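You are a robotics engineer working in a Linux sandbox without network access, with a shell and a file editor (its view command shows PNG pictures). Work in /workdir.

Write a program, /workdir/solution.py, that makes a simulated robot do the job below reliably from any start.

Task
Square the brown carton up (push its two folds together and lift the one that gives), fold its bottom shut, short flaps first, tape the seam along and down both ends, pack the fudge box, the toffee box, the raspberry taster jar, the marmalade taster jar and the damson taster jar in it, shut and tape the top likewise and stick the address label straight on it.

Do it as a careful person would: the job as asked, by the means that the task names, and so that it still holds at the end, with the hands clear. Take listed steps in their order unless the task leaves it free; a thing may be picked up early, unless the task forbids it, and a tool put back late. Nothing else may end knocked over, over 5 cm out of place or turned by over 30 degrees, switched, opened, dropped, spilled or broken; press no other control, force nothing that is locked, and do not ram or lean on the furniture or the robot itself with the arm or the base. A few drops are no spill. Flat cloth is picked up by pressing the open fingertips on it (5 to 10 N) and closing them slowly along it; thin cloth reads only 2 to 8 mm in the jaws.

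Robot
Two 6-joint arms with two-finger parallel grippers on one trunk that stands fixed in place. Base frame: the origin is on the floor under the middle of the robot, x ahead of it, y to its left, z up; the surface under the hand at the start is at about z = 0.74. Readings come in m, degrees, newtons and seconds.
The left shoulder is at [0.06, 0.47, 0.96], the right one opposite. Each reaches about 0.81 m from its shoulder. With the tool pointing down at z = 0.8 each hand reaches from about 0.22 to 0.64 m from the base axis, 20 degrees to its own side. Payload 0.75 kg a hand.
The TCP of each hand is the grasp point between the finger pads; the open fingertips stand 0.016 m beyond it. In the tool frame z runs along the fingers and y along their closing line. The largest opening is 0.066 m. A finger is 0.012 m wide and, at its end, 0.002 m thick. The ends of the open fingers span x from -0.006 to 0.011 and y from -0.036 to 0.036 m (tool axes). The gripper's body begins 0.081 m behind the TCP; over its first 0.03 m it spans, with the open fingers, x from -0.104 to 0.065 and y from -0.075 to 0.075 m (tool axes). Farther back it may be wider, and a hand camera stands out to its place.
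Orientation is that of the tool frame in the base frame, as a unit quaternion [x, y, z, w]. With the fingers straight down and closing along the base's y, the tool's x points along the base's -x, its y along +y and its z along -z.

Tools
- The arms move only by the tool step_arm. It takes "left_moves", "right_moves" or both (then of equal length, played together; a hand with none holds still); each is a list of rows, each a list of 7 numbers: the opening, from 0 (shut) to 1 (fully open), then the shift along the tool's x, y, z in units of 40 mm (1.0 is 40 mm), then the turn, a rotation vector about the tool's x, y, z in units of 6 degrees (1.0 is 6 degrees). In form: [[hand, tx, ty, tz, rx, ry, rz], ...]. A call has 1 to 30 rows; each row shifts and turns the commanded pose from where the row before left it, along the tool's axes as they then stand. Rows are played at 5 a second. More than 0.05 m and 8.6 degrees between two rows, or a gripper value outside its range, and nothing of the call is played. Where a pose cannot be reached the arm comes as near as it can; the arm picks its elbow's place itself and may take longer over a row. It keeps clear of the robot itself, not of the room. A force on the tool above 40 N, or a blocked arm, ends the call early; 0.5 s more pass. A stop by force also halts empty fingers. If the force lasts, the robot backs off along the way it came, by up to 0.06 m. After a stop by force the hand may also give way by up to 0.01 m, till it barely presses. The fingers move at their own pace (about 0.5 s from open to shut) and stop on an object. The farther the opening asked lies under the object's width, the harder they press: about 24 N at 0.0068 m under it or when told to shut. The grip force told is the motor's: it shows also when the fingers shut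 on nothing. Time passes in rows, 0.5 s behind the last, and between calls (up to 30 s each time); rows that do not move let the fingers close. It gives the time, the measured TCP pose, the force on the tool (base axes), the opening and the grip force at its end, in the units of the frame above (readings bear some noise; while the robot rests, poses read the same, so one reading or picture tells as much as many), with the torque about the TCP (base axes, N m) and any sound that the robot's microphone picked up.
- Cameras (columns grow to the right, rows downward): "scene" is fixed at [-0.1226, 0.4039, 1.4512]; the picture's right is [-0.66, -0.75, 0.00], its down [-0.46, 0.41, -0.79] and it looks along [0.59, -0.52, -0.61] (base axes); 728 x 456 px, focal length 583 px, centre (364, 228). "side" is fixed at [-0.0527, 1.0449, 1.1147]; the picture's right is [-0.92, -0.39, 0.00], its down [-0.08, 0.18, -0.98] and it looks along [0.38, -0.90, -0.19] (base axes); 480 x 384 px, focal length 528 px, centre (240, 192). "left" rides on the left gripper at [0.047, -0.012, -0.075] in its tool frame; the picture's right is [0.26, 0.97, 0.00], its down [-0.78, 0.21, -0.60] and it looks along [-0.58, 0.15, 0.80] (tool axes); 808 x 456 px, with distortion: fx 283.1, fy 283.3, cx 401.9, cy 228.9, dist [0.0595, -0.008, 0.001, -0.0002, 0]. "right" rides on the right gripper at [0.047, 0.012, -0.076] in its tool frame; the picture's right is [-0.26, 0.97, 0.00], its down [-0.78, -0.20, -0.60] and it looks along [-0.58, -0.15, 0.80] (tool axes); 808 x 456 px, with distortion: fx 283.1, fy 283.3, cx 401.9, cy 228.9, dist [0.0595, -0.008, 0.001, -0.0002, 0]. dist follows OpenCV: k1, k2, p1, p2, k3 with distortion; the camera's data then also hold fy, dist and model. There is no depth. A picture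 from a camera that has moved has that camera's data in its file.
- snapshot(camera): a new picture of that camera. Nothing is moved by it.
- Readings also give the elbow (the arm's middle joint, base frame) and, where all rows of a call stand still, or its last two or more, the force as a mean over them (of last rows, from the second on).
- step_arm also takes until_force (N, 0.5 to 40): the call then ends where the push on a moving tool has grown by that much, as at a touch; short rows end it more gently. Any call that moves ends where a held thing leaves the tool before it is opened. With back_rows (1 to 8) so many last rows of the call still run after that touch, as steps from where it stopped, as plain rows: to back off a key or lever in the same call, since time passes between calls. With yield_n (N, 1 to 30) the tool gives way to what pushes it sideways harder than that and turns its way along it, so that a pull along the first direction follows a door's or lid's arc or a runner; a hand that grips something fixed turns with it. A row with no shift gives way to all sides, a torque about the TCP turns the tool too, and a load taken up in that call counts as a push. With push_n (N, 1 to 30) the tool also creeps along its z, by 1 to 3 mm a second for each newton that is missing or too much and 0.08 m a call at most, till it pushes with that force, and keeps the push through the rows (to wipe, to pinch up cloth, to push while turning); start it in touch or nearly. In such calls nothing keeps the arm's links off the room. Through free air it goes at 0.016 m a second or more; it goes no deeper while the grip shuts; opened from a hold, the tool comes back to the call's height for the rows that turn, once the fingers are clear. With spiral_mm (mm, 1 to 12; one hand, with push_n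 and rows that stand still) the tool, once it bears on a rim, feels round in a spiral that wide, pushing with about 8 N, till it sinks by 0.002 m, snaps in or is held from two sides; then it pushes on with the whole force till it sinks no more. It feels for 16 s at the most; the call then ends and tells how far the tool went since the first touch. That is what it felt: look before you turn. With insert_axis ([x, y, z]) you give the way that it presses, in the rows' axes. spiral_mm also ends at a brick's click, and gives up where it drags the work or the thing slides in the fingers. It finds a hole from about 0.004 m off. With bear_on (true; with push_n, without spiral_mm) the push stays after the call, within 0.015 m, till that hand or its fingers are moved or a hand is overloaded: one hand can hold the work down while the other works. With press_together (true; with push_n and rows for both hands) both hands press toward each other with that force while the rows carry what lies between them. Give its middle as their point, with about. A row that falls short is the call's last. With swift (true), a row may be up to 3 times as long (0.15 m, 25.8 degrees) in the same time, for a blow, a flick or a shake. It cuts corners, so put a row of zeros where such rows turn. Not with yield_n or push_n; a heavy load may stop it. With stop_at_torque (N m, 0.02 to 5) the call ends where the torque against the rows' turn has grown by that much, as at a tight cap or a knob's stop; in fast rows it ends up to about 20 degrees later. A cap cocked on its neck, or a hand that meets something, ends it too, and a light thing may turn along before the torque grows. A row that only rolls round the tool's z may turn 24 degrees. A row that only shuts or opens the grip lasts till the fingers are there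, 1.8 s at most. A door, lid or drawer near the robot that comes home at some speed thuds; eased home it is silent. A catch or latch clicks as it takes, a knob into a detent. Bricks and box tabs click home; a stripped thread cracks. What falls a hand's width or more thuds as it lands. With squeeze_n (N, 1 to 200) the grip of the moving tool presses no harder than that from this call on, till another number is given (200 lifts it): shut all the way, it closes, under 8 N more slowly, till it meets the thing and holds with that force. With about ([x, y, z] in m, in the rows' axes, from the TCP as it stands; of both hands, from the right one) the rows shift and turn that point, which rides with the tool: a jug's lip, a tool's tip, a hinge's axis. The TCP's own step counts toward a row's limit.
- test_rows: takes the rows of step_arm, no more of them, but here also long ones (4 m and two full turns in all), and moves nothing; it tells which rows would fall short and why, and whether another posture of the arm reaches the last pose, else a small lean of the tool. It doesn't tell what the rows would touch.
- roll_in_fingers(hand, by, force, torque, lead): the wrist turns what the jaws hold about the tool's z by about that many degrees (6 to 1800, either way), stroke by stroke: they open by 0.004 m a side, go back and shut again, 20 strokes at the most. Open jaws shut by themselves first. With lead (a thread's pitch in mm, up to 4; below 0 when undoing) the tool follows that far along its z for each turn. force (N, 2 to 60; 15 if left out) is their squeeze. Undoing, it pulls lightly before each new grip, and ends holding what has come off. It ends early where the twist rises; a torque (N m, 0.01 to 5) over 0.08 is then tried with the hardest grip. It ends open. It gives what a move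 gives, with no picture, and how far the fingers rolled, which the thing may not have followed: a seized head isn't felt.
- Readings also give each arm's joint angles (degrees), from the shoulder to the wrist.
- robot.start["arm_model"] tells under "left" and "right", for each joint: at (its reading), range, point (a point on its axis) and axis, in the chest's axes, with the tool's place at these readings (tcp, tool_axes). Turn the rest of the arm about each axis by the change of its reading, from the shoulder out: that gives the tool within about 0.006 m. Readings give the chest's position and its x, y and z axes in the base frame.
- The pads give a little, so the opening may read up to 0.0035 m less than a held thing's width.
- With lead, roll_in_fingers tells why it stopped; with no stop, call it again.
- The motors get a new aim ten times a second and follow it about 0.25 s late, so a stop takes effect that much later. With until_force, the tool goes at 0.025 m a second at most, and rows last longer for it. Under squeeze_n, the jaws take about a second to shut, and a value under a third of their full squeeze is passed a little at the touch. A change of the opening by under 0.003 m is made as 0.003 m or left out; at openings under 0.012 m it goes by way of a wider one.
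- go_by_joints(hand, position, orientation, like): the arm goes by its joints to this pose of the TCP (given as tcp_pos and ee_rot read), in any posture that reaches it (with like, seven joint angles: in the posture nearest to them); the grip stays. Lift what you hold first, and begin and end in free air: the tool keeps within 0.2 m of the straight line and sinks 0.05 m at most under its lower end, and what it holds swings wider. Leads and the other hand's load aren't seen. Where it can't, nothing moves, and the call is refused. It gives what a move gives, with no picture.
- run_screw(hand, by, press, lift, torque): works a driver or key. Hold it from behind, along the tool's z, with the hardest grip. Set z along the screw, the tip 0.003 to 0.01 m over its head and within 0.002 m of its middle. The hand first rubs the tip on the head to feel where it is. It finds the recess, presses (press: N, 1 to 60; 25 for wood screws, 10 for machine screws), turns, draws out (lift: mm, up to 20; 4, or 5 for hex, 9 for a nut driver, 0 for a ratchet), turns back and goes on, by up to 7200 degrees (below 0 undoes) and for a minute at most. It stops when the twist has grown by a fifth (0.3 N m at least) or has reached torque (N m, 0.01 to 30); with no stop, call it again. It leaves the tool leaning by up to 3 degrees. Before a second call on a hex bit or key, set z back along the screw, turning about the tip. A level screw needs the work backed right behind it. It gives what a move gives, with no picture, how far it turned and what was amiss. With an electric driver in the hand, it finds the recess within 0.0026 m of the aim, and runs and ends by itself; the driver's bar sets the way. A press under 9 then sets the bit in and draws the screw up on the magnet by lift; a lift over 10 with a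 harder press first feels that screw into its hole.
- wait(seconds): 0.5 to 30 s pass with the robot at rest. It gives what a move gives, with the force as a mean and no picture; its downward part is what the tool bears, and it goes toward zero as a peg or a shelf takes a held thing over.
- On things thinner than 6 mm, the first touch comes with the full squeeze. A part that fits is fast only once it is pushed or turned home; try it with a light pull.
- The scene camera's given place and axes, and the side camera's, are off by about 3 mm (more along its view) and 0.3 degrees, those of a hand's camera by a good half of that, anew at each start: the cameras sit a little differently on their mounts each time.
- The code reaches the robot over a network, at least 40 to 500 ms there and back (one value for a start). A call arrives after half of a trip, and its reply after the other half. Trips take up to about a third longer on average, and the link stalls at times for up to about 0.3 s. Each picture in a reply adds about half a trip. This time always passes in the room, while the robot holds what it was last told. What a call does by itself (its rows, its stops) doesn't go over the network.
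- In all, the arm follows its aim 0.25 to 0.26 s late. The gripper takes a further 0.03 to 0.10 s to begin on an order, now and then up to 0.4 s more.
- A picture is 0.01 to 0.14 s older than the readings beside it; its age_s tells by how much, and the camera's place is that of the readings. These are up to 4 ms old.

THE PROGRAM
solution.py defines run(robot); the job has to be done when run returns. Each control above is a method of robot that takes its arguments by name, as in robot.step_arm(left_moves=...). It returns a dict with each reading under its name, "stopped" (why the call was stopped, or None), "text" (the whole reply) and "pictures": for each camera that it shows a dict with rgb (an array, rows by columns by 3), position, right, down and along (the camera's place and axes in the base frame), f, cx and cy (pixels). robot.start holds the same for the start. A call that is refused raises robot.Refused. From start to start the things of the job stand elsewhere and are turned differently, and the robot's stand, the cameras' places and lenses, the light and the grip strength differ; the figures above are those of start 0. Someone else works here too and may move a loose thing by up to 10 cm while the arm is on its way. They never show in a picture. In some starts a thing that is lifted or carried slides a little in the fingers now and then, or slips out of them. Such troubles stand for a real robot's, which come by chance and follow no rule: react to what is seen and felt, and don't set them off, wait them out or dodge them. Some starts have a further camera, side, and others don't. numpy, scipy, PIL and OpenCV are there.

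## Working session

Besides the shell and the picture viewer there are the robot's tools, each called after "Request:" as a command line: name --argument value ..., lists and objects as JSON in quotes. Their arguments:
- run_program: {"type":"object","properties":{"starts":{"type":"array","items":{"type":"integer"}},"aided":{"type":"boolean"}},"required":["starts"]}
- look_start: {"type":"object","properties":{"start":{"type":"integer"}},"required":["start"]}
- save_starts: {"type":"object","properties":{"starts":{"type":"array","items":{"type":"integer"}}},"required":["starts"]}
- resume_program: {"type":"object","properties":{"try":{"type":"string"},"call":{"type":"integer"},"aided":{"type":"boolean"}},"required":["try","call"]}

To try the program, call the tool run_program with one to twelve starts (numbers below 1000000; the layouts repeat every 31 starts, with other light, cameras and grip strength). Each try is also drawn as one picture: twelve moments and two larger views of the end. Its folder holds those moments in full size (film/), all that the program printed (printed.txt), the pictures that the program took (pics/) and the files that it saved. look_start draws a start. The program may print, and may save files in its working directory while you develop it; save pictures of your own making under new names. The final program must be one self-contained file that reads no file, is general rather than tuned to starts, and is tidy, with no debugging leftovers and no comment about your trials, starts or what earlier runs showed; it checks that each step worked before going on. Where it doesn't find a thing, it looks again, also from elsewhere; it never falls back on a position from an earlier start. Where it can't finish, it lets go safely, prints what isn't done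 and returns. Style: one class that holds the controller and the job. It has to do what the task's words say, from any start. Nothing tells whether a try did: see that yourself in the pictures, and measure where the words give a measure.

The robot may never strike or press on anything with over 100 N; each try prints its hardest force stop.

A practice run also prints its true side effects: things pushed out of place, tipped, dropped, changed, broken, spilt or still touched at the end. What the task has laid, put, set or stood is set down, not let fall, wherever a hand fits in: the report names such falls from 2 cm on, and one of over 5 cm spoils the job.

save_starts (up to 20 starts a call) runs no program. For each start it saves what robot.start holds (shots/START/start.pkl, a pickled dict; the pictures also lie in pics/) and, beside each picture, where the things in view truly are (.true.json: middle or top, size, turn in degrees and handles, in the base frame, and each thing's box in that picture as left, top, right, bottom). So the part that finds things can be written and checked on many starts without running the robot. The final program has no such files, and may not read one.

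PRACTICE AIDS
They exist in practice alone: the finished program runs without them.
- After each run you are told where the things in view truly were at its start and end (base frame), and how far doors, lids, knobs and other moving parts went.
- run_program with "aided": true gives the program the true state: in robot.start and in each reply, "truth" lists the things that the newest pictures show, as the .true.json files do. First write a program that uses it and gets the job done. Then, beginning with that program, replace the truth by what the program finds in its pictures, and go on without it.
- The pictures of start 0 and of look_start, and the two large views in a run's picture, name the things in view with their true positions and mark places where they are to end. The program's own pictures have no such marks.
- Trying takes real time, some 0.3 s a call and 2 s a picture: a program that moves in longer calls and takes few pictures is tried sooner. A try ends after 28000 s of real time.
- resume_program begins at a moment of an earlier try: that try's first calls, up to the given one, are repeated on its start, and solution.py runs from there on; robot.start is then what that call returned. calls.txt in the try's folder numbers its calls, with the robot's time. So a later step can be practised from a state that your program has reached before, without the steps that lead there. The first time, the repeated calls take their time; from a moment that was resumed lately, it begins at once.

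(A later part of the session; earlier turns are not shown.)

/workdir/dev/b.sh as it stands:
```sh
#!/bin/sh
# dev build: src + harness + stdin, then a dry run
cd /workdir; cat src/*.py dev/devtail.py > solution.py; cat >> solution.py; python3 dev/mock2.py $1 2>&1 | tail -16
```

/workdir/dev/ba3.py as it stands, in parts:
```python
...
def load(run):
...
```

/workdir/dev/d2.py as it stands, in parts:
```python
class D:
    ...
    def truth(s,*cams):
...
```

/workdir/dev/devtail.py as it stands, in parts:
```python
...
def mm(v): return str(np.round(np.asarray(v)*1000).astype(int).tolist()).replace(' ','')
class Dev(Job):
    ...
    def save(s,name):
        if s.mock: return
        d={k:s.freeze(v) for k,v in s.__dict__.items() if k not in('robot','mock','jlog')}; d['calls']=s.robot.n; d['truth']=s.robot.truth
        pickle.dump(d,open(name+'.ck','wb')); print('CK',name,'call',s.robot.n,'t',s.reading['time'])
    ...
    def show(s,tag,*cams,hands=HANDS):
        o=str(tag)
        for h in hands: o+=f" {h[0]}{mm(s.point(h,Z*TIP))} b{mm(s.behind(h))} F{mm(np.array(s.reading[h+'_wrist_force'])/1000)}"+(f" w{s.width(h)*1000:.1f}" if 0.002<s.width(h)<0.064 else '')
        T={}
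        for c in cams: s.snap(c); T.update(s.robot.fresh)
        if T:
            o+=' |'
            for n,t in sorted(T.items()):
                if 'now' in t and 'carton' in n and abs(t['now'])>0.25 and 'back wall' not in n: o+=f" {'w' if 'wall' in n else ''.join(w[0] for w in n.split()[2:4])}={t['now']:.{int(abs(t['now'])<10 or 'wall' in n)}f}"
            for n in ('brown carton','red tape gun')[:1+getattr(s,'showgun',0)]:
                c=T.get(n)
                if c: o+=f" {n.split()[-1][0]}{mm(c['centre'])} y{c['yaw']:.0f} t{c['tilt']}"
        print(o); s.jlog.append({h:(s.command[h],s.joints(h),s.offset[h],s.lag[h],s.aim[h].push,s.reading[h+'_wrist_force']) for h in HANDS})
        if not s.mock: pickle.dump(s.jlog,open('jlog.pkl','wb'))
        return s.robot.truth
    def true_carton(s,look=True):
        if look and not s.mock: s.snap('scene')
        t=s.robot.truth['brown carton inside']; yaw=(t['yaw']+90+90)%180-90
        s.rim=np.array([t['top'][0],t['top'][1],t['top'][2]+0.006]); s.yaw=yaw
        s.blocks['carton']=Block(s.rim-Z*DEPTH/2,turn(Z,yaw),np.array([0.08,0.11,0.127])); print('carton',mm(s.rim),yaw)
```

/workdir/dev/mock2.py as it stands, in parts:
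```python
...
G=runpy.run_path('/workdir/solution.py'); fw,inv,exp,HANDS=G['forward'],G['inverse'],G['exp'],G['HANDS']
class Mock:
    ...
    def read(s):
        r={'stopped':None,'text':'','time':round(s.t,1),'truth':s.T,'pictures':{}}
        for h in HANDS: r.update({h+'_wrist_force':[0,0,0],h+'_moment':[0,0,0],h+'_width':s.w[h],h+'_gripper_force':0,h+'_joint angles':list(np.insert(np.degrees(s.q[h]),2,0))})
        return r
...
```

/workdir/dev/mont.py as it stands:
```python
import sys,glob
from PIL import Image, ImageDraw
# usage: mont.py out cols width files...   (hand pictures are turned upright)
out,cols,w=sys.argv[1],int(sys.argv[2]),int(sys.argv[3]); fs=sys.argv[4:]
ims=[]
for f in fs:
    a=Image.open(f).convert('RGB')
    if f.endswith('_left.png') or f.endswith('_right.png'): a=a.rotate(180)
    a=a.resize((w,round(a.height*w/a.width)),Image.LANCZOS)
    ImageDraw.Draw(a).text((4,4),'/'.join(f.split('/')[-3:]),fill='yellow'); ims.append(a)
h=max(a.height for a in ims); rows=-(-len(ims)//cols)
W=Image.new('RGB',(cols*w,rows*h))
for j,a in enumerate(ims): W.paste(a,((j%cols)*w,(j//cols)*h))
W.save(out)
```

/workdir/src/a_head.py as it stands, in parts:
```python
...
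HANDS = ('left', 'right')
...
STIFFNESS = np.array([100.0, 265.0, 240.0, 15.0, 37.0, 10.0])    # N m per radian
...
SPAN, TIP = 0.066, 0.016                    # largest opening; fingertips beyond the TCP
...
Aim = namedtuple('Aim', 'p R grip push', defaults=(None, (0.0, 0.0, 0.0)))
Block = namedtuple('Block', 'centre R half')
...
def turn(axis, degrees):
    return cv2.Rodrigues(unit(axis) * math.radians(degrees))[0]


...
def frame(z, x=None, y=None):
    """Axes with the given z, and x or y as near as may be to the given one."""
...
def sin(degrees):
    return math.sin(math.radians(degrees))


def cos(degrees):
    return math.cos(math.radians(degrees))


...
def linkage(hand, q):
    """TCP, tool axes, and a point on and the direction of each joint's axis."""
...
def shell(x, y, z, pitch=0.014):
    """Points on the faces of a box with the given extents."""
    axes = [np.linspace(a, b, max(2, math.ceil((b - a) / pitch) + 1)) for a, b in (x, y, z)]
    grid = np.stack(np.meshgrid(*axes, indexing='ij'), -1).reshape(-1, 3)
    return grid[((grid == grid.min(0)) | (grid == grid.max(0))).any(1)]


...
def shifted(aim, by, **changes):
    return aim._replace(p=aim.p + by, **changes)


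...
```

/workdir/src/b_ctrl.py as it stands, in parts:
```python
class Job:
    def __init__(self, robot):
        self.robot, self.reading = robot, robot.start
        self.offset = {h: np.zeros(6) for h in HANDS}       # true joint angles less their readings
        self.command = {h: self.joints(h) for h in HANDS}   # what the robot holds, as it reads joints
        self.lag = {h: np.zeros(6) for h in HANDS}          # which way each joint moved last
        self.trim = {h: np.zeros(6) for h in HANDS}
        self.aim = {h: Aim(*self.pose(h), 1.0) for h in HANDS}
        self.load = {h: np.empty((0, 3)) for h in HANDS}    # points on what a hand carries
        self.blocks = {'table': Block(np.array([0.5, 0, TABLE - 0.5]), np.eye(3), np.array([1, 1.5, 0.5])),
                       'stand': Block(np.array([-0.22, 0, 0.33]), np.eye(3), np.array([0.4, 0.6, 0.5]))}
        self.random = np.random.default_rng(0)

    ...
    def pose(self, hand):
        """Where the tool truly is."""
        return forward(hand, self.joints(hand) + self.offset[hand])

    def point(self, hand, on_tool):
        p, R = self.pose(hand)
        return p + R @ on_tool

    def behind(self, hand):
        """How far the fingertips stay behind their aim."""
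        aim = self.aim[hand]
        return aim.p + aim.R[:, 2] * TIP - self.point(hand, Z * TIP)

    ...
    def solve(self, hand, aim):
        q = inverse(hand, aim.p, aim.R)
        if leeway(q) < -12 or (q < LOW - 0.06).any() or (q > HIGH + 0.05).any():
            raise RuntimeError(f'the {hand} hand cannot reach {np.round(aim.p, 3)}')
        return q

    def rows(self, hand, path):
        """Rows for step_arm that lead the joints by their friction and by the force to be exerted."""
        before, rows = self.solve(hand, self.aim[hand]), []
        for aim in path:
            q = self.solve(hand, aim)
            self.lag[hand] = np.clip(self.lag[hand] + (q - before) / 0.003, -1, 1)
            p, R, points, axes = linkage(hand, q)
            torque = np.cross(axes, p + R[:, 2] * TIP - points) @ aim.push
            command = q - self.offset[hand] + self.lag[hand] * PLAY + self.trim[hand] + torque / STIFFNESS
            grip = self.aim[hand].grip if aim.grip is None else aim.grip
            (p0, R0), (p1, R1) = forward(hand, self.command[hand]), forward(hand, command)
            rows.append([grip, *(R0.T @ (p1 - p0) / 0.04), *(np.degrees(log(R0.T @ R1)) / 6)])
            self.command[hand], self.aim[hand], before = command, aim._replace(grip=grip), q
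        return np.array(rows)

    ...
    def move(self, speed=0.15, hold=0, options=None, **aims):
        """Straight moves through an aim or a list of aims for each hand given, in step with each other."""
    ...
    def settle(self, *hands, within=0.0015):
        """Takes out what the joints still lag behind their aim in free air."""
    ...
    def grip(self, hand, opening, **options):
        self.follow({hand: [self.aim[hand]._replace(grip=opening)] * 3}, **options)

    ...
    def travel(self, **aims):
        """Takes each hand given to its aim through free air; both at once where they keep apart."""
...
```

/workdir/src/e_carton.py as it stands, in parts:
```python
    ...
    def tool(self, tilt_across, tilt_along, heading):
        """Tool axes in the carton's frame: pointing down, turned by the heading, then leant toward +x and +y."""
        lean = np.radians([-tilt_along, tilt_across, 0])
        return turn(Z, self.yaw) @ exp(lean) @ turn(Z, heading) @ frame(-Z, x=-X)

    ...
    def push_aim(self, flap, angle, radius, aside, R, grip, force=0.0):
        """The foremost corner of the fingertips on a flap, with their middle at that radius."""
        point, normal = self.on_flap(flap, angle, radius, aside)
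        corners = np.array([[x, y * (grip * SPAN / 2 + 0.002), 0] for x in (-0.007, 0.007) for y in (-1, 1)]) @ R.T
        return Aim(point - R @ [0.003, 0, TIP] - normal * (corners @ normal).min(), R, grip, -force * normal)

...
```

View /workdir/pics/a.png

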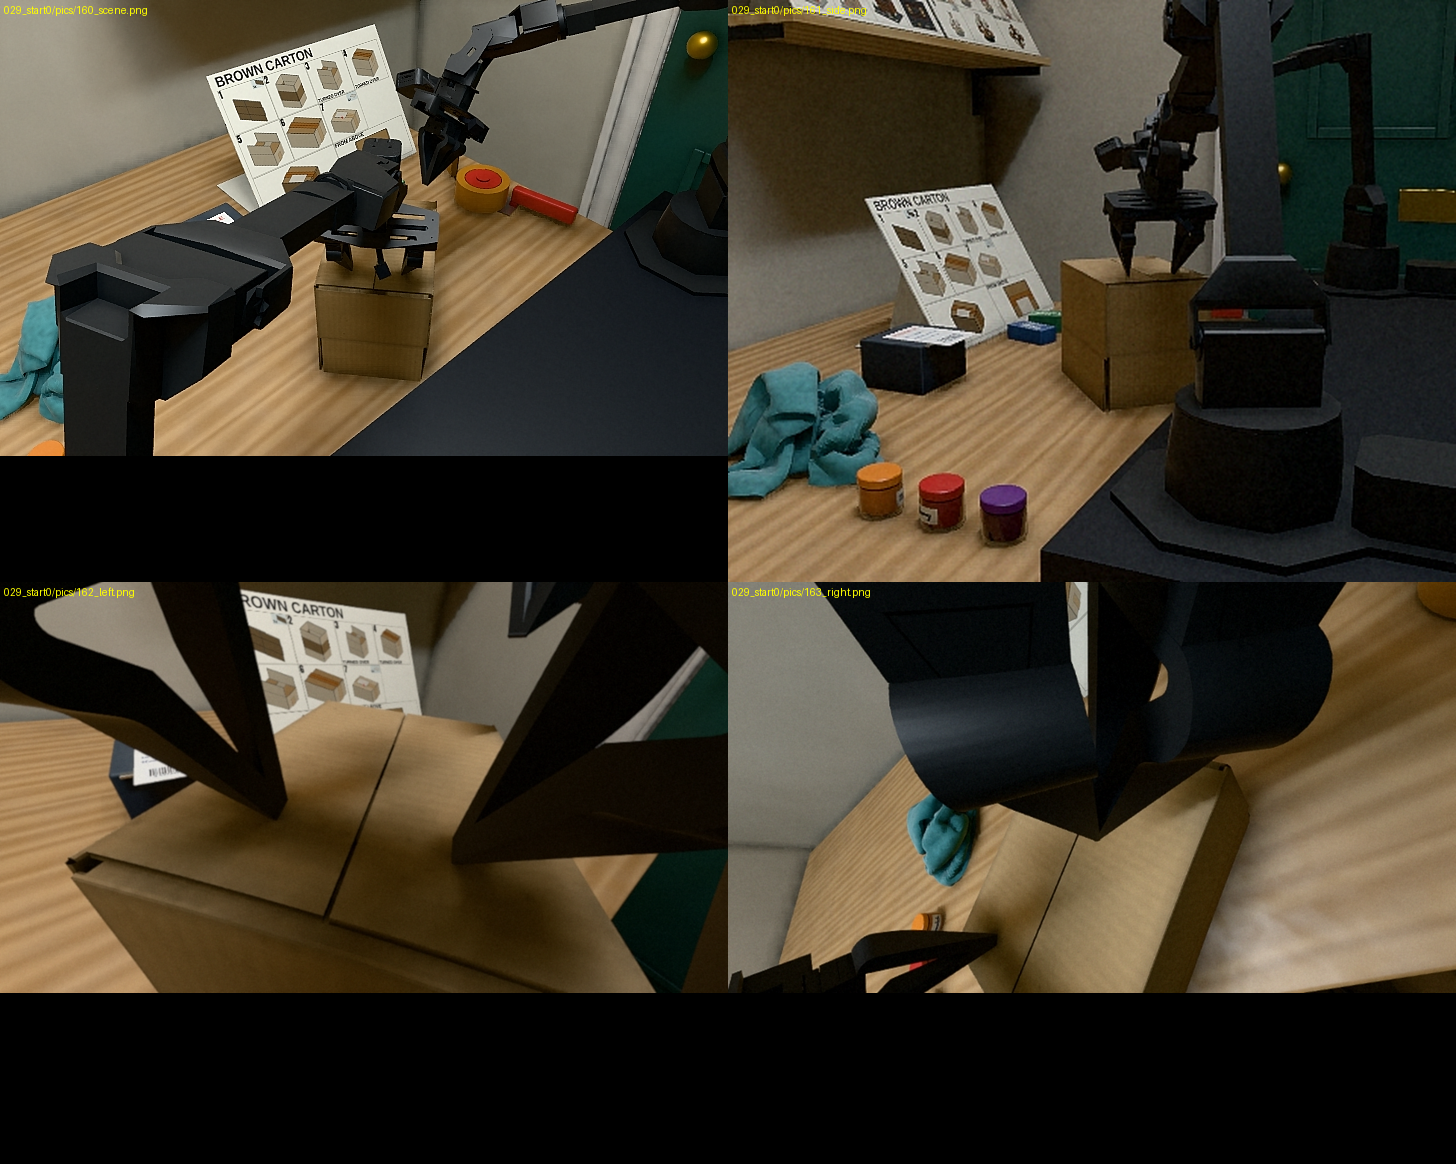

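```bash
cd /workdir; python3 - <<'EOF'
s=open('src/b_ctrl.py').read()
s=s.replace("torque = np.cross(axes, p + R[:, 2] * TIP - points) @ aim.push","torque = np.cross(axes, p + R @ self.contact[hand] - points) @ aim.push")
s=s.replace("        self.load = {h:","        self.contact = {h: Z * TIP for h in HANDS}          # where a hand exerts its force, in its own frame\n        self.load = {h:")
s=s.replace('''        """How far the fingertips stay behind their aim."""
        aim = self.aim[hand]
        return aim.p + aim.R[:, 2] * TIP - self.point(hand, Z * TIP)''','''        """How far the fingertips, or the working end of what they hold, stay behind their aim."""
        aim, contact = self.aim[hand], self.contact[hand]
        return aim.p + aim.R @ contact - self.point(hand, contact)''')
open('src/b_ctrl.py','w').write(s)
s=open('dev/devtail.py').read()
s=s.replace("mm(s.point(h,Z*TIP))","mm(s.point(h,s.contact[h]))")
open('dev/devtail.py','w').write(s)
import pickle
d=pickle.load(open('runs/029_start0/shut.ck','rb')); print([t for n,t in d['truth'].items() if 'gun' in n or 'tape' in n], list(d['truth']))
EOF
cat > dev/tape.py <<'EOF'
ROLLER=np.array([0.141,-0.051,0.0])
GUNPTS=np.vstack([shell((-0.153,-0.03),(-0.03,-0.004),(-0.02,0.02),0.02),shell((0.06,0.153),(-0.063,-0.02),(-0.029,0.029),0.02),[[0.032+0.055*cos(a),0.0075+0.055*sin(a),z] for a in range(0,360,20) for z in (-0.029,0.029)]])
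def take_gun(j,tilt=30,at=(-0.052,-0.0165,-0.008)):
    t=j.robot.truth['red tape gun']; c=np.array(t['centre']); G=turn(Z,t['yaw']); j.gun_home=(c,G)
    Rg=frame([sin(tilt),0,-cos(tilt)],x=-X); at=np.array(at); a=Aim(c+G@at,G@Rg,0.8)
    j.blocks['gun']=Block(c,G,np.array([0.153,0.063,0.029]))
    j.travel(right=shifted(a,Z*0.07)); j.move(0.08,right=a); j.settle('right'); j.grip('right',0); j.gun_grip=a._replace(grip=0)
    del j.blocks['gun']
    j.gunR=Rg.T; j.contact['right']=Rg.T@(ROLLER-at); j.load['right']=(GUNPTS-at)@Rg
    j.move(0.08,right=shifted(j.aim['right'],Z*0.1))
def gun_aim(j,along,up,lean,push=(0,0),across=0.0):
    Q=turn(Z,j.yaw); R=Q@turn(X,lean)@np.column_stack([-Z,-Y,-X])@j.gunR.T
    return Aim(j.rim+Q@[across,along,up]-R@j.contact['right'],R,0.0,Q@[0,push[0],push[1]])
def gun_truth(j,tag=''):
    t=j.robot.truth['red tape gun']; p,R=j.pose('right'); print('   gun',tag,{k:v for k,v in t.items() if k not in('name','box','size')},'exp',mm(j.point('right',j.contact['right']-j.gunR@ROLLER)))
EOF
(cat dev/tape.py; cat <<'EOF'
def run(robot):
    j=Dev(robot,ck='029_start0/shut'); j.true_carton(False); j.blocks['carton']=Block(j.rim-Z*0.087,turn(Z,j.yaw),np.array([0.08,0.11,0.09]))
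    take_gun(j); j.show('lift','scene',hands=['right']); gun_truth(j)
    A=lambda *a,**k: gun_aim(j,*a,**k)
    j.travel(right=A(-0.16,-0.03,60)); j.move(0.06,right=A(-0.14,-0.055,60)); j.settle('right'); j.show('pre','scene','right','side'); gun_truth(j); j.save('pre')
    j.move(0.03,hold=2,right=[A(-0.1205,-0.055,60),A(-0.1205,-0.055,60,(6,0))]); j.show('press','scene','right'); gun_truth(j)
    j.move(0.03,right=[A(-0.1205,-0.025,60,(6,1))]); j.show('up','scene','right'); gun_truth(j)
    j.move(0.03,right=[A(-0.1205,0.0,55,(6,1))]); j.show('up','scene','left')
    j.move(0.03,right=[A(-0.117,0.012,45,(5,-3)),A(-0.105,0.0155,35,(2,-6))]); j.show('corner','scene','left'); gun_truth(j)
    j.move(0.03,right=[A(-0.07,0.0155,20,(2,-7))]); j.show('top','scene','left','right'); gun_truth(j); j.save('top')
EOF
) | dev/b.sh 0
```

```text
[] ['brown carton', 'fudge box', 'brown carton inside', 'toffee box', 'raspberry taster jar', 'marmalade taster jar', 'damson taster jar', 'address label', 'brown carton back bottom flap', 'brown carton back wall', 'brown carton left bottom flap', 'brown carton back top flap', 'brown carton front bottom flap', 'brown carton left wall', 'brown carton front top flap', 'brown carton left top flap', 'label feeder', 'brown carton right bottom flap', 'brown carton right wall', 'brown carton right top flap']

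Traceback (most recent call last):
  File "/workdir/dev/mock2.py", line 34, in <module>
    with contextlib.redirect_stdout(buf): G['run'](m)
                                          ~~~~~~~~^^^
  File "/workdir/solution.py", line 527, in run
    take_gun(j); j.show('lift','scene',hands=['right']); gun_truth(j)
    ~~~~~~~~^^^
  File "/workdir/solution.py", line 513, in take_gun
    t=j.robot.truth['red tape gun']; c=np.array(t['centre']); G=turn(Z,t['yaw']); j.gun_home=(c,G)
      ~~~~~~~~~~~~~^^^^^^^^^^^^^^^^
KeyError: 'red tape gun'
```

```bash
cd /workdir; grep -l "tape" shots/0/pics/*.true.json start0/pics/* runs/0[12]*/pics/*.json 2>/dev/null | head; python3 - <<'EOF'
import json,glob
for f in glob.glob('/workdir/shots/0/pics/*.true.json'):
    print(f,[(t['name']) for t in json.load(open(f))['things']])
    for t in json.load(open(f))['things']:
        if 'tape' in t['name']: print(t)
EOF
grep -rn "gun" dev/d2.py | head -5; grep -h "gun" runs/0*/printed.txt | head -5
```

```text
/workdir/shots/0/pics/000_side.true.json ['brown carton', 'fudge box', 'brown carton inside', 'toffee box', 'raspberry taster jar', 'marmalade taster jar', 'damson taster jar', 'address label', 'brown carton back bottom flap', 'brown carton back wall', 'brown carton left bottom flap', 'brown carton back top flap', 'brown carton front bottom flap', 'brown carton left wall', 'brown carton front top flap', 'brown carton left top flap']
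/workdir/shots/0/pics/000_scene.true.json ['brown carton', 'fudge box', 'brown carton inside', 'toffee box', 'raspberry taster jar', 'marmalade taster jar', 'damson taster jar', 'address label', 'brown carton back bottom flap', 'brown carton back wall', 'brown carton left bottom flap', 'brown carton back top flap', 'brown carton front bottom flap', 'brown carton left wall', 'brown carton front top flap', 'brown carton left top flap']
/workdir/shots/0/pics/000_right.true.json ['brown carton', 'fudge box', 'brown carton inside', 'toffee box', 'raspberry taster jar', 'marmalade taster jar', 'damson taster jar', 'address label', 'brown carton back bottom flap', 'brown carton back wall', 'brown carton left bottom flap', 'brown carton back top flap', 'brown carton front bottom flap', 'brown carton left wall', 'brown carton front top flap', 'brown carton left top flap']
/workdir/shots/0/pics/000_left.true.json ['brown carton', 'fudge box', 'brown carton inside', 'toffee box', 'raspberry taster jar', 'marmalade taster jar', 'damson taster jar', 'address label', 'brown carton back bottom flap', 'brown carton back wall', 'brown carton left bottom flap', 'brown carton back top flap', 'brown carton front bottom flap', 'brown carton left wall', 'brown carton front top flap', 'brown carton left top flap']
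84:        for n in ('brown carton','red tape gun'):
TRUTH bbf=0 bw=178 fbf=0 ftf=0 lbf=0 lw=2 rw=2 | carton [0.42, -0.065, 0.742] y-90.0 t0 | gun [0.421, -0.448, 0.835] y11.0 t6 
TRUTH bbf=0 bw=178 fbf=0 ftf=0 lbf=0 lw=2 rw=2 | carton [0.42, -0.065, 0.742] y-90.0 t0 | gun [0.422, -0.447, 0.837] y11.0 t5 
TRUTH btf=0 bw=178 fbf=0 ftf=0 lbf=0 ltf=0 lw=2 | carton [0.42, -0.065, 0.742] y-90.0 t0 | gun [0.527, -0.22, 0.972] y20.0 t93 
TRUTH btf=0 bw=178 fbf=0 ftf=0 lbf=0 ltf=0 lw=2 | carton [0.422, -0.069, 0.742] y-90.0 t0 | gun [0.529, -0.216, 0.912] y15.0 t92 
TRUTH btf=0 bw=178 fbf=0 ftf=0 lbf=0 ltf=0 lw=2 | carton [0.422, -0.069, 0.742] y-90.0 t0 | gun [0.504, -0.22, 0.913] y0.0 t90 
```

```bash
cd /workdir; grep -h -i "0.429\|0\.451" runs/0*/solution.py | sort | uniq | cut -c1-260 | head -5; grep -rh "tape gun" runs/*/pics/*.true.json shots/*/pics/*.true.json 2>/dev/null | head -1 | cut -c1-300; grep -l "tape gun" shots/*/pics/*.true.json | wc -l
```

```text
    G=rz(rad(10)); O=np.array([0.429,-0.451,0.769]); b=rad(30)
{"time_s": 0.0, "things": [{"name": "brown carton", "centre": [0.378, -0.029, 0.742], "size": [0.21, 0.101, 0.004], "yaw": -77.0, "tilt": 0, "foot_top_z": [0.74, 0.743], "box": [261, -4, 284, 93]}, {"name": "fudge box", "centre": [0.624, -0.06, 0.754], "size": [0.085, 0.042, 0.028], "yaw": -24.0, "t
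16
```

```bash
cd /workdir; python3 - <<'EOF'
import json,glob
seen={}
for i in range(31):
  for f in glob.glob(f'/workdir/shots/{i}/pics/*.true.json'):
    for t in json.load(open(f))['things']:
        if 'tape' in t['name']: seen[i]=t
for i,t in seen.items(): print(i,{k:v for k,v in t.items() if k in('centre','yaw','handles')})
EOF
sed -i "s/    t=j.robot.truth\['red tape gun'\]; c=np.array(t\['centre'\])/    t=j.robot.truth.setdefault('red tape gun',dict(centre=[0.429,-0.451,0.769],yaw=10)); c=np.array(t['centre'])/" dev/tape.py
cat > /tmp/x.py <<'EOF'
def run(robot):
    j=Dev(robot,ck='029_start0/shut'); j.true_carton(False); j.blocks['carton']=Block(j.rim-Z*0.087,turn(Z,j.yaw),np.array([0.08,0.11,0.09]))
    take_gun(j); j.show('lift','right',hands=['right']); gun_truth(j)
    A=lambda *a,**k: gun_aim(j,*a,**k)
    j.travel(right=A(-0.16,-0.03,60)); j.move(0.06,right=A(-0.14,-0.055,60)); j.settle('right'); j.show('pre','scene','right','side'); gun_truth(j); j.save('pre')
    j.move(0.03,hold=2,right=[A(-0.1205,-0.055,60),A(-0.1205,-0.055,60,(6,0))]); j.show('press','scene','right'); gun_truth(j)
    j.move(0.03,right=[A(-0.1205,-0.025,60,(6,1))]); j.show('up','scene','right'); gun_truth(j)
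    j.move(0.03,right=[A(-0.1205,0.0,55,(6,1))]); j.show('up','scene','left')
    j.move(0.03,right=[A(-0.117,0.012,45,(5,-3)),A(-0.105,0.0155,35,(2,-6))]); j.show('corner','scene','left'); gun_truth(j)
    j.move(0.03,right=[A(-0.07,0.0155,20,(2,-7))]); j.show('top','scene','left','right'); gun_truth(j); j.save('top')
EOF
cat dev/tape.py /tmp/x.py | dev/b.sh 0
```

```text
3 {'centre': [0.437, -0.407, 0.769], 'yaw': 9.0, 'handles': [[0.347, -0.438, 0.769]]}
6 {'centre': [0.437, -0.499, 0.769], 'yaw': 13.0, 'handles': [[0.349, -0.537, 0.769]]}
8 {'centre': [0.496, -0.433, 0.769], 'yaw': 1.0, 'handles': [[0.403, -0.452, 0.769]]}
21 {'centre': [0.463, -0.351, 0.769], 'yaw': 5.0, 'handles': [[0.372, -0.377, 0.769]]}
mock ok 46 s
MOCK: limit right call 1 [ -4.   1. 148.  68.   6. -85.]
MOCK: limit right call 1 [ -4.   1. 148.  68.   6. -85.]
MOCK: limit right call 2 [  -4.    5.  148.   94.    6. -111.]
MOCK: limit right call 2 [  -4.    9.  148.  117.    8. -135.]
MOCK: limit right call 7 [  -4.    7.  148.  115.    7. -133.]
MOCK: limit right call 7 [  -4.    4.  147.   91.    6. -108.]
MOCK: limit right call 7 [ -4.   0. 147.  65.   7. -82.]
```

Request:
resume_program --try "029_start0" --call 132 --aided true

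```text
start 0: the program ran to its end; ended at 269 s after 34 calls; force stops 0; side effects: jam carton back bottom is still touched; jam carton front bottom is still touched; parcel gun is still touched; picture: runs/030_start0/film.png
truly, at the start (base frame, m): brown carton middle [0.42, -0.065, 0.742], turned -90.0 degrees; fudge box middle [0.609, -0.219, 0.754], turned -16.0 degrees; brown carton inside top [0.375, -0.065, 0.818], turned -90.0 degrees; toffee box middle [0.613, -0.3, 0.757], turned 19.0 degrees; raspberry taster jar middle [0.332, 0.106, 0.761], turned 81.0 degrees; marmalade taster jar middle [0.483, 0.091, 0.761], turned -70.0 degrees; damson taster jar middle [0.345, 0.172, 0.761], turned -23.0 degrees; address label middle [0.63, 0.07, 0.815], turned -90.0 degrees; brown carton back bottom flap middle [0.331, -0.215, 0.751], turned to 0.0 degrees (shut 90.0, open 0.0); brown carton back wall middle [0.42, -0.215, 0.751], turned to 178.0 degrees (shut 90.0, open 0.0); brown carton left bottom flap middle [0.335, -0.035, 0.748], turned to 0.0 degrees (shut 90.0, open 0.0); brown carton back top flap middle [0.509, -0.215, 0.751], turned to 0.0 degrees (shut 90.0, open 0.0); brown carton front bottom flap middle [0.331, -0.065, 0.742], turned to 0.0 degrees (shut 90.0, open 0.0); brown carton left wall middle [0.42, -0.035, 0.748], turned to 2.0 degrees (shut 90.0, open 0.0); brown carton front top flap middle [0.509, -0.065, 0.742], turned to 0.0 degrees (shut 90.0, open 0.0); brown carton left top flap middle [0.505, -0.035, 0.748], turned to 0.0 degrees (shut 90.0, open 0.0)
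truly, at the end (base frame, m): brown carton middle [0.293, -0.091, 0.866], turned -49.0 degrees; fudge box middle [0.609, -0.219, 0.754], turned -16.0 degrees; brown carton inside top [0.351, -0.04, 0.911], turned -49.0 degrees; toffee box middle [0.613, -0.3, 0.757], turned 19.0 degrees; raspberry taster jar middle [0.366, 0.44, 0.761], turned 137.0 degrees; marmalade taster jar middle [0.438, 0.443, 0.761], turned -34.0 degrees; damson taster jar middle [0.298, 0.44, 0.761], turned 16.0 degrees; address label middle [0.63, 0.07, 0.815], turned -90.0 degrees; brown carton left bottom flap middle [0.306, 0.012, 0.913], turned to 90.0 degrees (shut 90.0, open 0.0); red tape gun middle [0.471, -0.188, 1.031], turned 135.0 degrees; brown carton left wall middle [0.28, 0.04, 0.866], turned to 90.1 degrees (shut 90.0, open 0.0); brown carton front bottom flap middle [0.322, -0.066, 0.917], turned to 90.3 degrees (shut 90.0, open 0.0); brown carton back bottom flap middle [0.38, -0.014, 0.917], turned to 90.3 degrees (shut 90.0, open 0.0); brown carton back wall middle [0.408, 0.011, 0.866], turned to 89.9 degrees (shut 90.0, open 0.0); brown carton right bottom flap middle [0.396, -0.092, 0.913], turned to 90.0 degrees (shut 90.0, open 0.0); brown carton left top flap middle [0.28, 0.04, 0.781], turned to 0.0 degrees (shut 90.0, open 0.0)
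truly, parts that move: brown carton back bottom flap turns from 90 (shut) to 0 (open) degrees: 0 at the start, 0 to 90.3 on the way, 90.3 at the end; brown carton back wall turns from 90 (shut) to 0 (open) degrees: 178 at the start, 89.9 to 178 on the way, 89.9 at the end; brown carton left bottom flap turns from 90 (shut) to 0 (open) degrees: 0 at the start, 0 to 108.6 on the way, 90 at the end; brown carton back top flap turns from 90 (shut) to 0 (open) degrees: 0 at the start, 0 to 2.8 on the way, 2.8 at the end; brown carton front bottom flap turns from 90 (shut) to 0 (open) degrees: 0 at the start, 0 to 90.4 on the way, 90.3 at the end; brown carton left wall turns from 90 (shut) to 0 (open) degrees: 2 at the start, 2 to 90.1 on the way, 90.1 at the end; brown carton front top flap turns from 90 (shut) to 0 (open) degrees: 0 at the start, -0.5 to 2.2 on the way, 2.2 at the end; brown carton left top flap turns from 90 (shut) to 0 (open) degrees: 0 at the start, 0 to 0 on the way, 0 at the end
carton [349,-42,917] 41.0
lift r[576,-476,864] b[1,-1,5] F[1,3,-12] w21.8 | bb=90 fb=90 lb=90 w=90.0 rb=90 c[293,-91,866] y-49 t90
   gun  {'centre': [0.426, -0.448, 0.863], 'yaw': 11.0, 'tilt': 5, 'foot_top_z': [0.82, 0.907], 'handles': [[0.338, -0.482, 0.871]]} exp [428,-450,867]
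pre l[308,4,923] b[3,-1,-1] F[0,-1,26] r[441,-148,859] b[0,1,3] F[3,1,-11] w21.8 | bb=90 fb=90 lb=90 w=90.1 rb=90 c[293,-91,866] y-49 t90
   gun  {'centre': [0.545, -0.26, 0.886], 'yaw': 127.0, 'tilt': 92, 'foot_top_z': [0.756, 1.016], 'handles': [[0.588, -0.319, 0.947]]} exp [538,-260,885]
CK pre call 150 t 251.7
press l[308,4,923] b[3,-1,-1] F[0,0,26] r[420,-132,859] b[8,-1,3] F[16,0,-12] w21.8 | bb=90 fb=90 lb=90 w=90.1 rb=90 c[293,-91,866] y-49 t90
   gun  {'centre': [0.526, -0.244, 0.884], 'yaw': 128.0, 'tilt': 92, 'foot_top_z': [0.752, 1.016], 'handles': [[0.57, -0.301, 0.946]]} exp [519,-242,884]
up l[308,4,923] b[3,-1,-1] F[0,0,26] r[419,-129,897] b[9,-4,-5] F[5,-2,-13] w22.2 | bb=90 fb=90 lb=90 w=90.1 rb=90 c[293,-91,866] y-49 t90
   gun  {'centre': [0.527, -0.242, 0.916], 'yaw': 130.0, 'tilt': 92, 'foot_top_z': [0.782, 1.051], 'handles': [[0.572, -0.296, 0.98]]} exp [519,-239,918]
   ! 157 259.9 heard: rip
up l[308,4,923] b[3,-1,-1] F[1,0,24] r[413,-120,938] b[15,-13,-21] F[4,-2,-10] w22.2 | bb=90 fb=90 lb=90 w=90.1 rb=90 c[293,-91,866] y-49 t90
corner l[308,4,923] b[3,-1,-1] F[0,-1,26] r[411,-143,899] b[7,22,34] F[15,3,-6] w21.8 | bb=90 fb=90 lb=90 w=90.1 rb=90 c[293,-91,866] y-49 t90
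   gun  {'centre': [0.5, -0.224, 0.998], 'yaw': 134.0, 'tilt': 89, 'foot_top_z': [0.834, 1.162], 'handles': [[0.523, -0.247, 1.088]]} exp [494,-223,994]
top l[308,4,923] b[3,-1,-1] F[-1,0,26] r[400,-127,901] b[-5,32,31] F[10,0,-8] w22.6 | bb=90 fb=90 lb=90 w=90.1 rb=90 c[293,-91,866] y-49 t90
   gun  {'centre': [0.471, -0.188, 1.031], 'yaw': 135.0, 'tilt': 90, 'foot_top_z': [0.87, 1.192], 'handles': [[0.468, -0.185, 1.126]]} exp [463,-184,1025]
CK top call 166 t 268.5
```

```bash
cd /workdir; ls runs/030_start0/pics/*.png | tail -14 | xargs -n1 basename | tr '\n' ' '; python3 dev/mont.py pics/a.png 3 600 $(ls runs/030_start0/pics/*.png | tail -14 | grep -v side | sed -n '1,4p;6p;8p;10,13p')
```

```text
187_scene.png 188_right.png 189_side.png 191_scene.png 192_right.png 194_scene.png 195_right.png 197_scene.png 198_left.png 200_scene.png 201_left.png 203_scene.png 204_left.png 205_right.png 
```

View /workdir/pics/a.png

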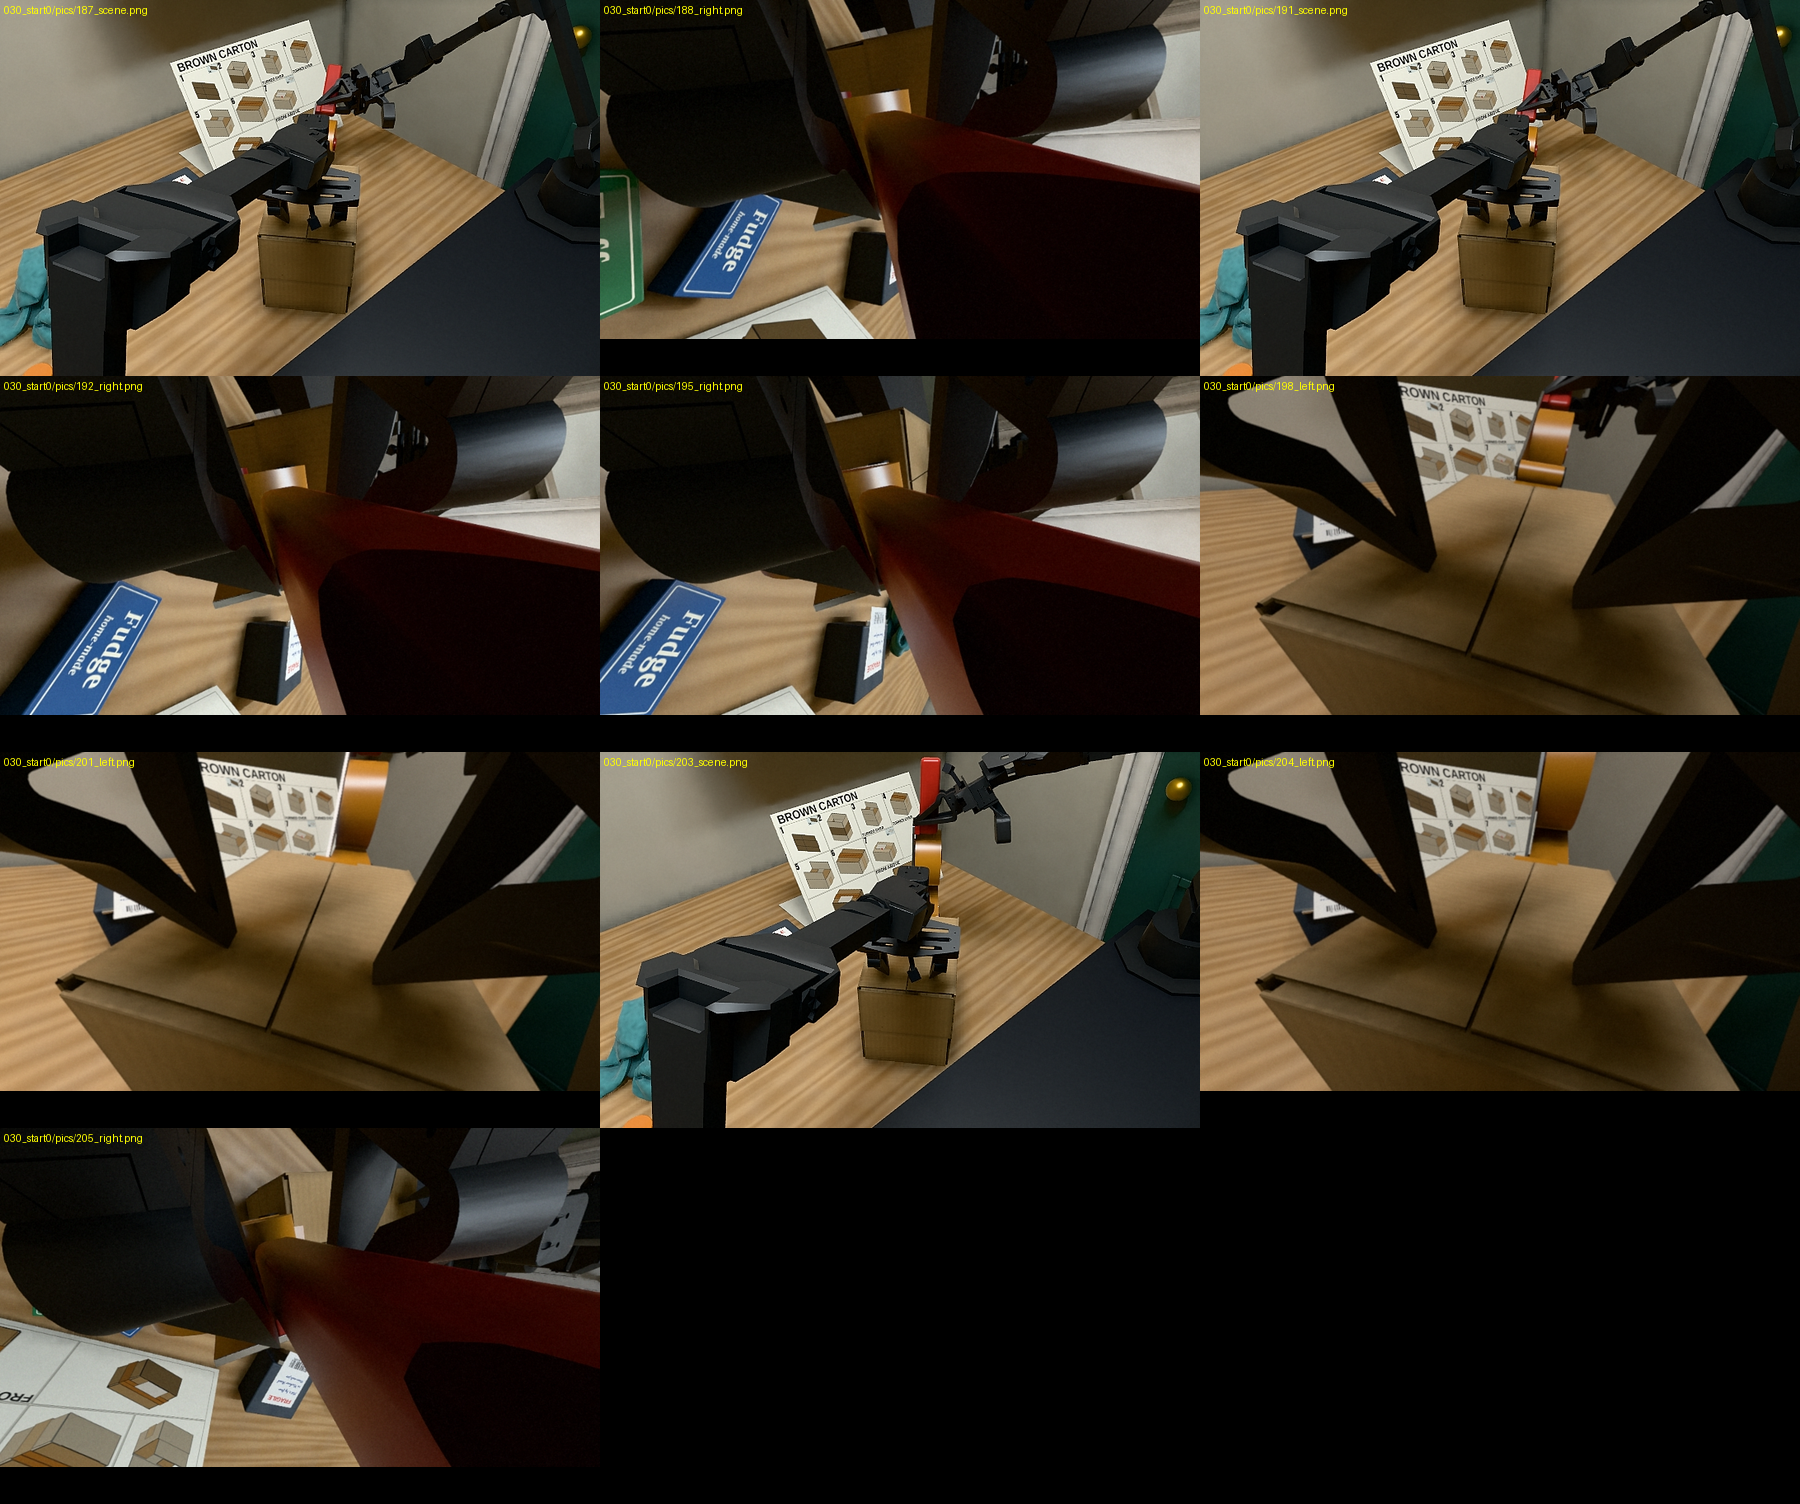

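```bash
cd /workdir
cat >> dev/tape.py <<'EOF'
def compliance(j,h):
    p,R,pts,ax=linkage(h,j.solve(h,j.aim[h])); Jv=np.cross(ax,p+R@j.contact[h]-pts); return Jv.T@(Jv/STIFFNESS[:,None])
def roll(j,steps,log=True,cams=()):
    """steps: along, up, lean, direction of the press (deg, 0 = +along, -90 = down), force"""
    Q=turn(Z,j.yaw)
    for along,up,lean,d,f in steps:
        n=Q@[0,cos(d),sin(d)]; j.drag=j.drag-n*(n@j.drag) if f else j.drag
        a=gun_aim(j,along,up,lean); j.move(0.06,right=a._replace(push=n*f+j.drag))
        e=j.behind('right'); 
        if not j.mock: j.drag=j.drag+0.7*np.linalg.solve(compliance(j,'right')+np.eye(3)*0.0005,e-n*(n@e)*(f>0))
        if log: print(f'  {along*1000:.0f} {up*1000:.0f} {lean} f{f} e{mm(Q.T@e)} drag{np.round(Q.T@j.drag,1)} lean {np.degrees(np.arctan2(*(Q.T@j.pose("right")[1]@j.gunR@X*[0,1,-1])[1:])):.0f}'.replace('  ',' '))
EOF
cat > /tmp/x.py <<'EOF'
def run(robot):
    j=Dev(robot,ck='030_start0/pre'); j.drag=np.zeros(3); W=-0.1205; H=0.0155
    roll(j,[(W,-0.055,60,0,1),(W,-0.055,60,0,5),(W,-0.045,60,0,5),(W,-0.033,60,0,5),(W,-0.021,58,0,5),(W,-0.01,55,0,4),(W,0.0,50,0,2)])
    roll(j,[(W,0.012,42,0,0),(-0.113,0.021,32,0,0),(-0.1,0.021,22,0,0)]); j.show('corner','left',hands=[])
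    roll(j,[(-0.095,H,15,-90,2),(-0.095,H,12,-90,7),(-0.08,H,10,-90,7),(-0.06,H,10,-90,7),(-0.04,H,10,-90,7)]); j.show('top','left','scene'); gun_truth(j); j.save('top')
    Q=turn(Z,j.yaw); R=j.tool(32,10,0)
    def L(z,f): return j.push_aim('far',90,0.02,0.04,R,0.0,f)._replace() if not z else shifted(j.push_aim('far',90,0.02,0.04,R,0.0,0),Z*z)
    j.move(left=[shifted(j.aim['left'],0,push=(0,0,0)),shifted(j.aim['left'],Q@[0,0.03,0.04],push=(0,0,0))]); j.show('off','left','scene',hands=[])
    j.move(left=[shifted(j.aim['left'],Q@[0.08,0.0,0.0]),L(0.04,0),L(0,0),L(0,15)]); j.show('side','left','scene',hands=['left']); j.save('side')
    roll(j,[(a,H,10-(a+0.02)*150,-90,7) for a in (-0.02,0.0,0.025,0.05,0.075,0.095)]); j.show('end','left','scene','side'); gun_truth(j); j.save('end')
EOF
cat dev/tape.py /tmp/x.py | dev/b.sh 0
```

```text
    roll(j,[(-0.095,H,15,-90,2),(-0.095,H,12,-90,7),(-0.08,H,10,-90,7),(-0.06,H,10,-90,7),(-0.04,H,10,-90,7)]); j.show('top','left','scene'); gun_truth(j); j.save('top')
    ~~~~^^^^^^^^^^^^^^^^^^^^^^^^^^^^^^^^^^^^^^^^^^^^^^^^^^^^^^^^^^^^^^^^^^^^^^^^^^^^^^^^^^^^^^^^^^^^^^^^^^^^^^
  File "/workdir/solution.py", line 532, in roll
    a=gun_aim(j,along,up,lean); j.move(0.06,right=a._replace(push=n*f+j.drag))
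                                ~~~~~~^^^^^^^^^^^^^^^^^^^^^^^^^^^^^^^^^^^^^^^^
  File "/workdir/solution.py", line 254, in move
    return self.follow({h: p + p[-1:] * hold for h, p in paths.items()}, **(options or {}))
           ~~~~~~~~~~~^^^^^^^^^^^^^^^^^^^^^^^^^^^^^^^^^^^^^^^^^^^^^^^^^^^^^^^^^^^^^^^^^^^^^
  File "/workdir/solution.py", line 219, in follow
    rows = {h: self.rows(h, path + path[-1:] * (count - len(path))) for h, path in paths.items()}
               ~~~~~~~~~^^^^^^^^^^^^^^^^^^^^^^^^^^^^^^^^^^^^^^^^^^^
  File "/workdir/solution.py", line 205, in rows
    q = self.solve(hand, aim)
  File "/workdir/solution.py", line 198, in solve
    raise RuntimeError(f'the {hand} hand cannot reach {np.round(aim.p, 3)}')
RuntimeError: the right hand cannot reach [ 0.432 -0.125  1.117]
```

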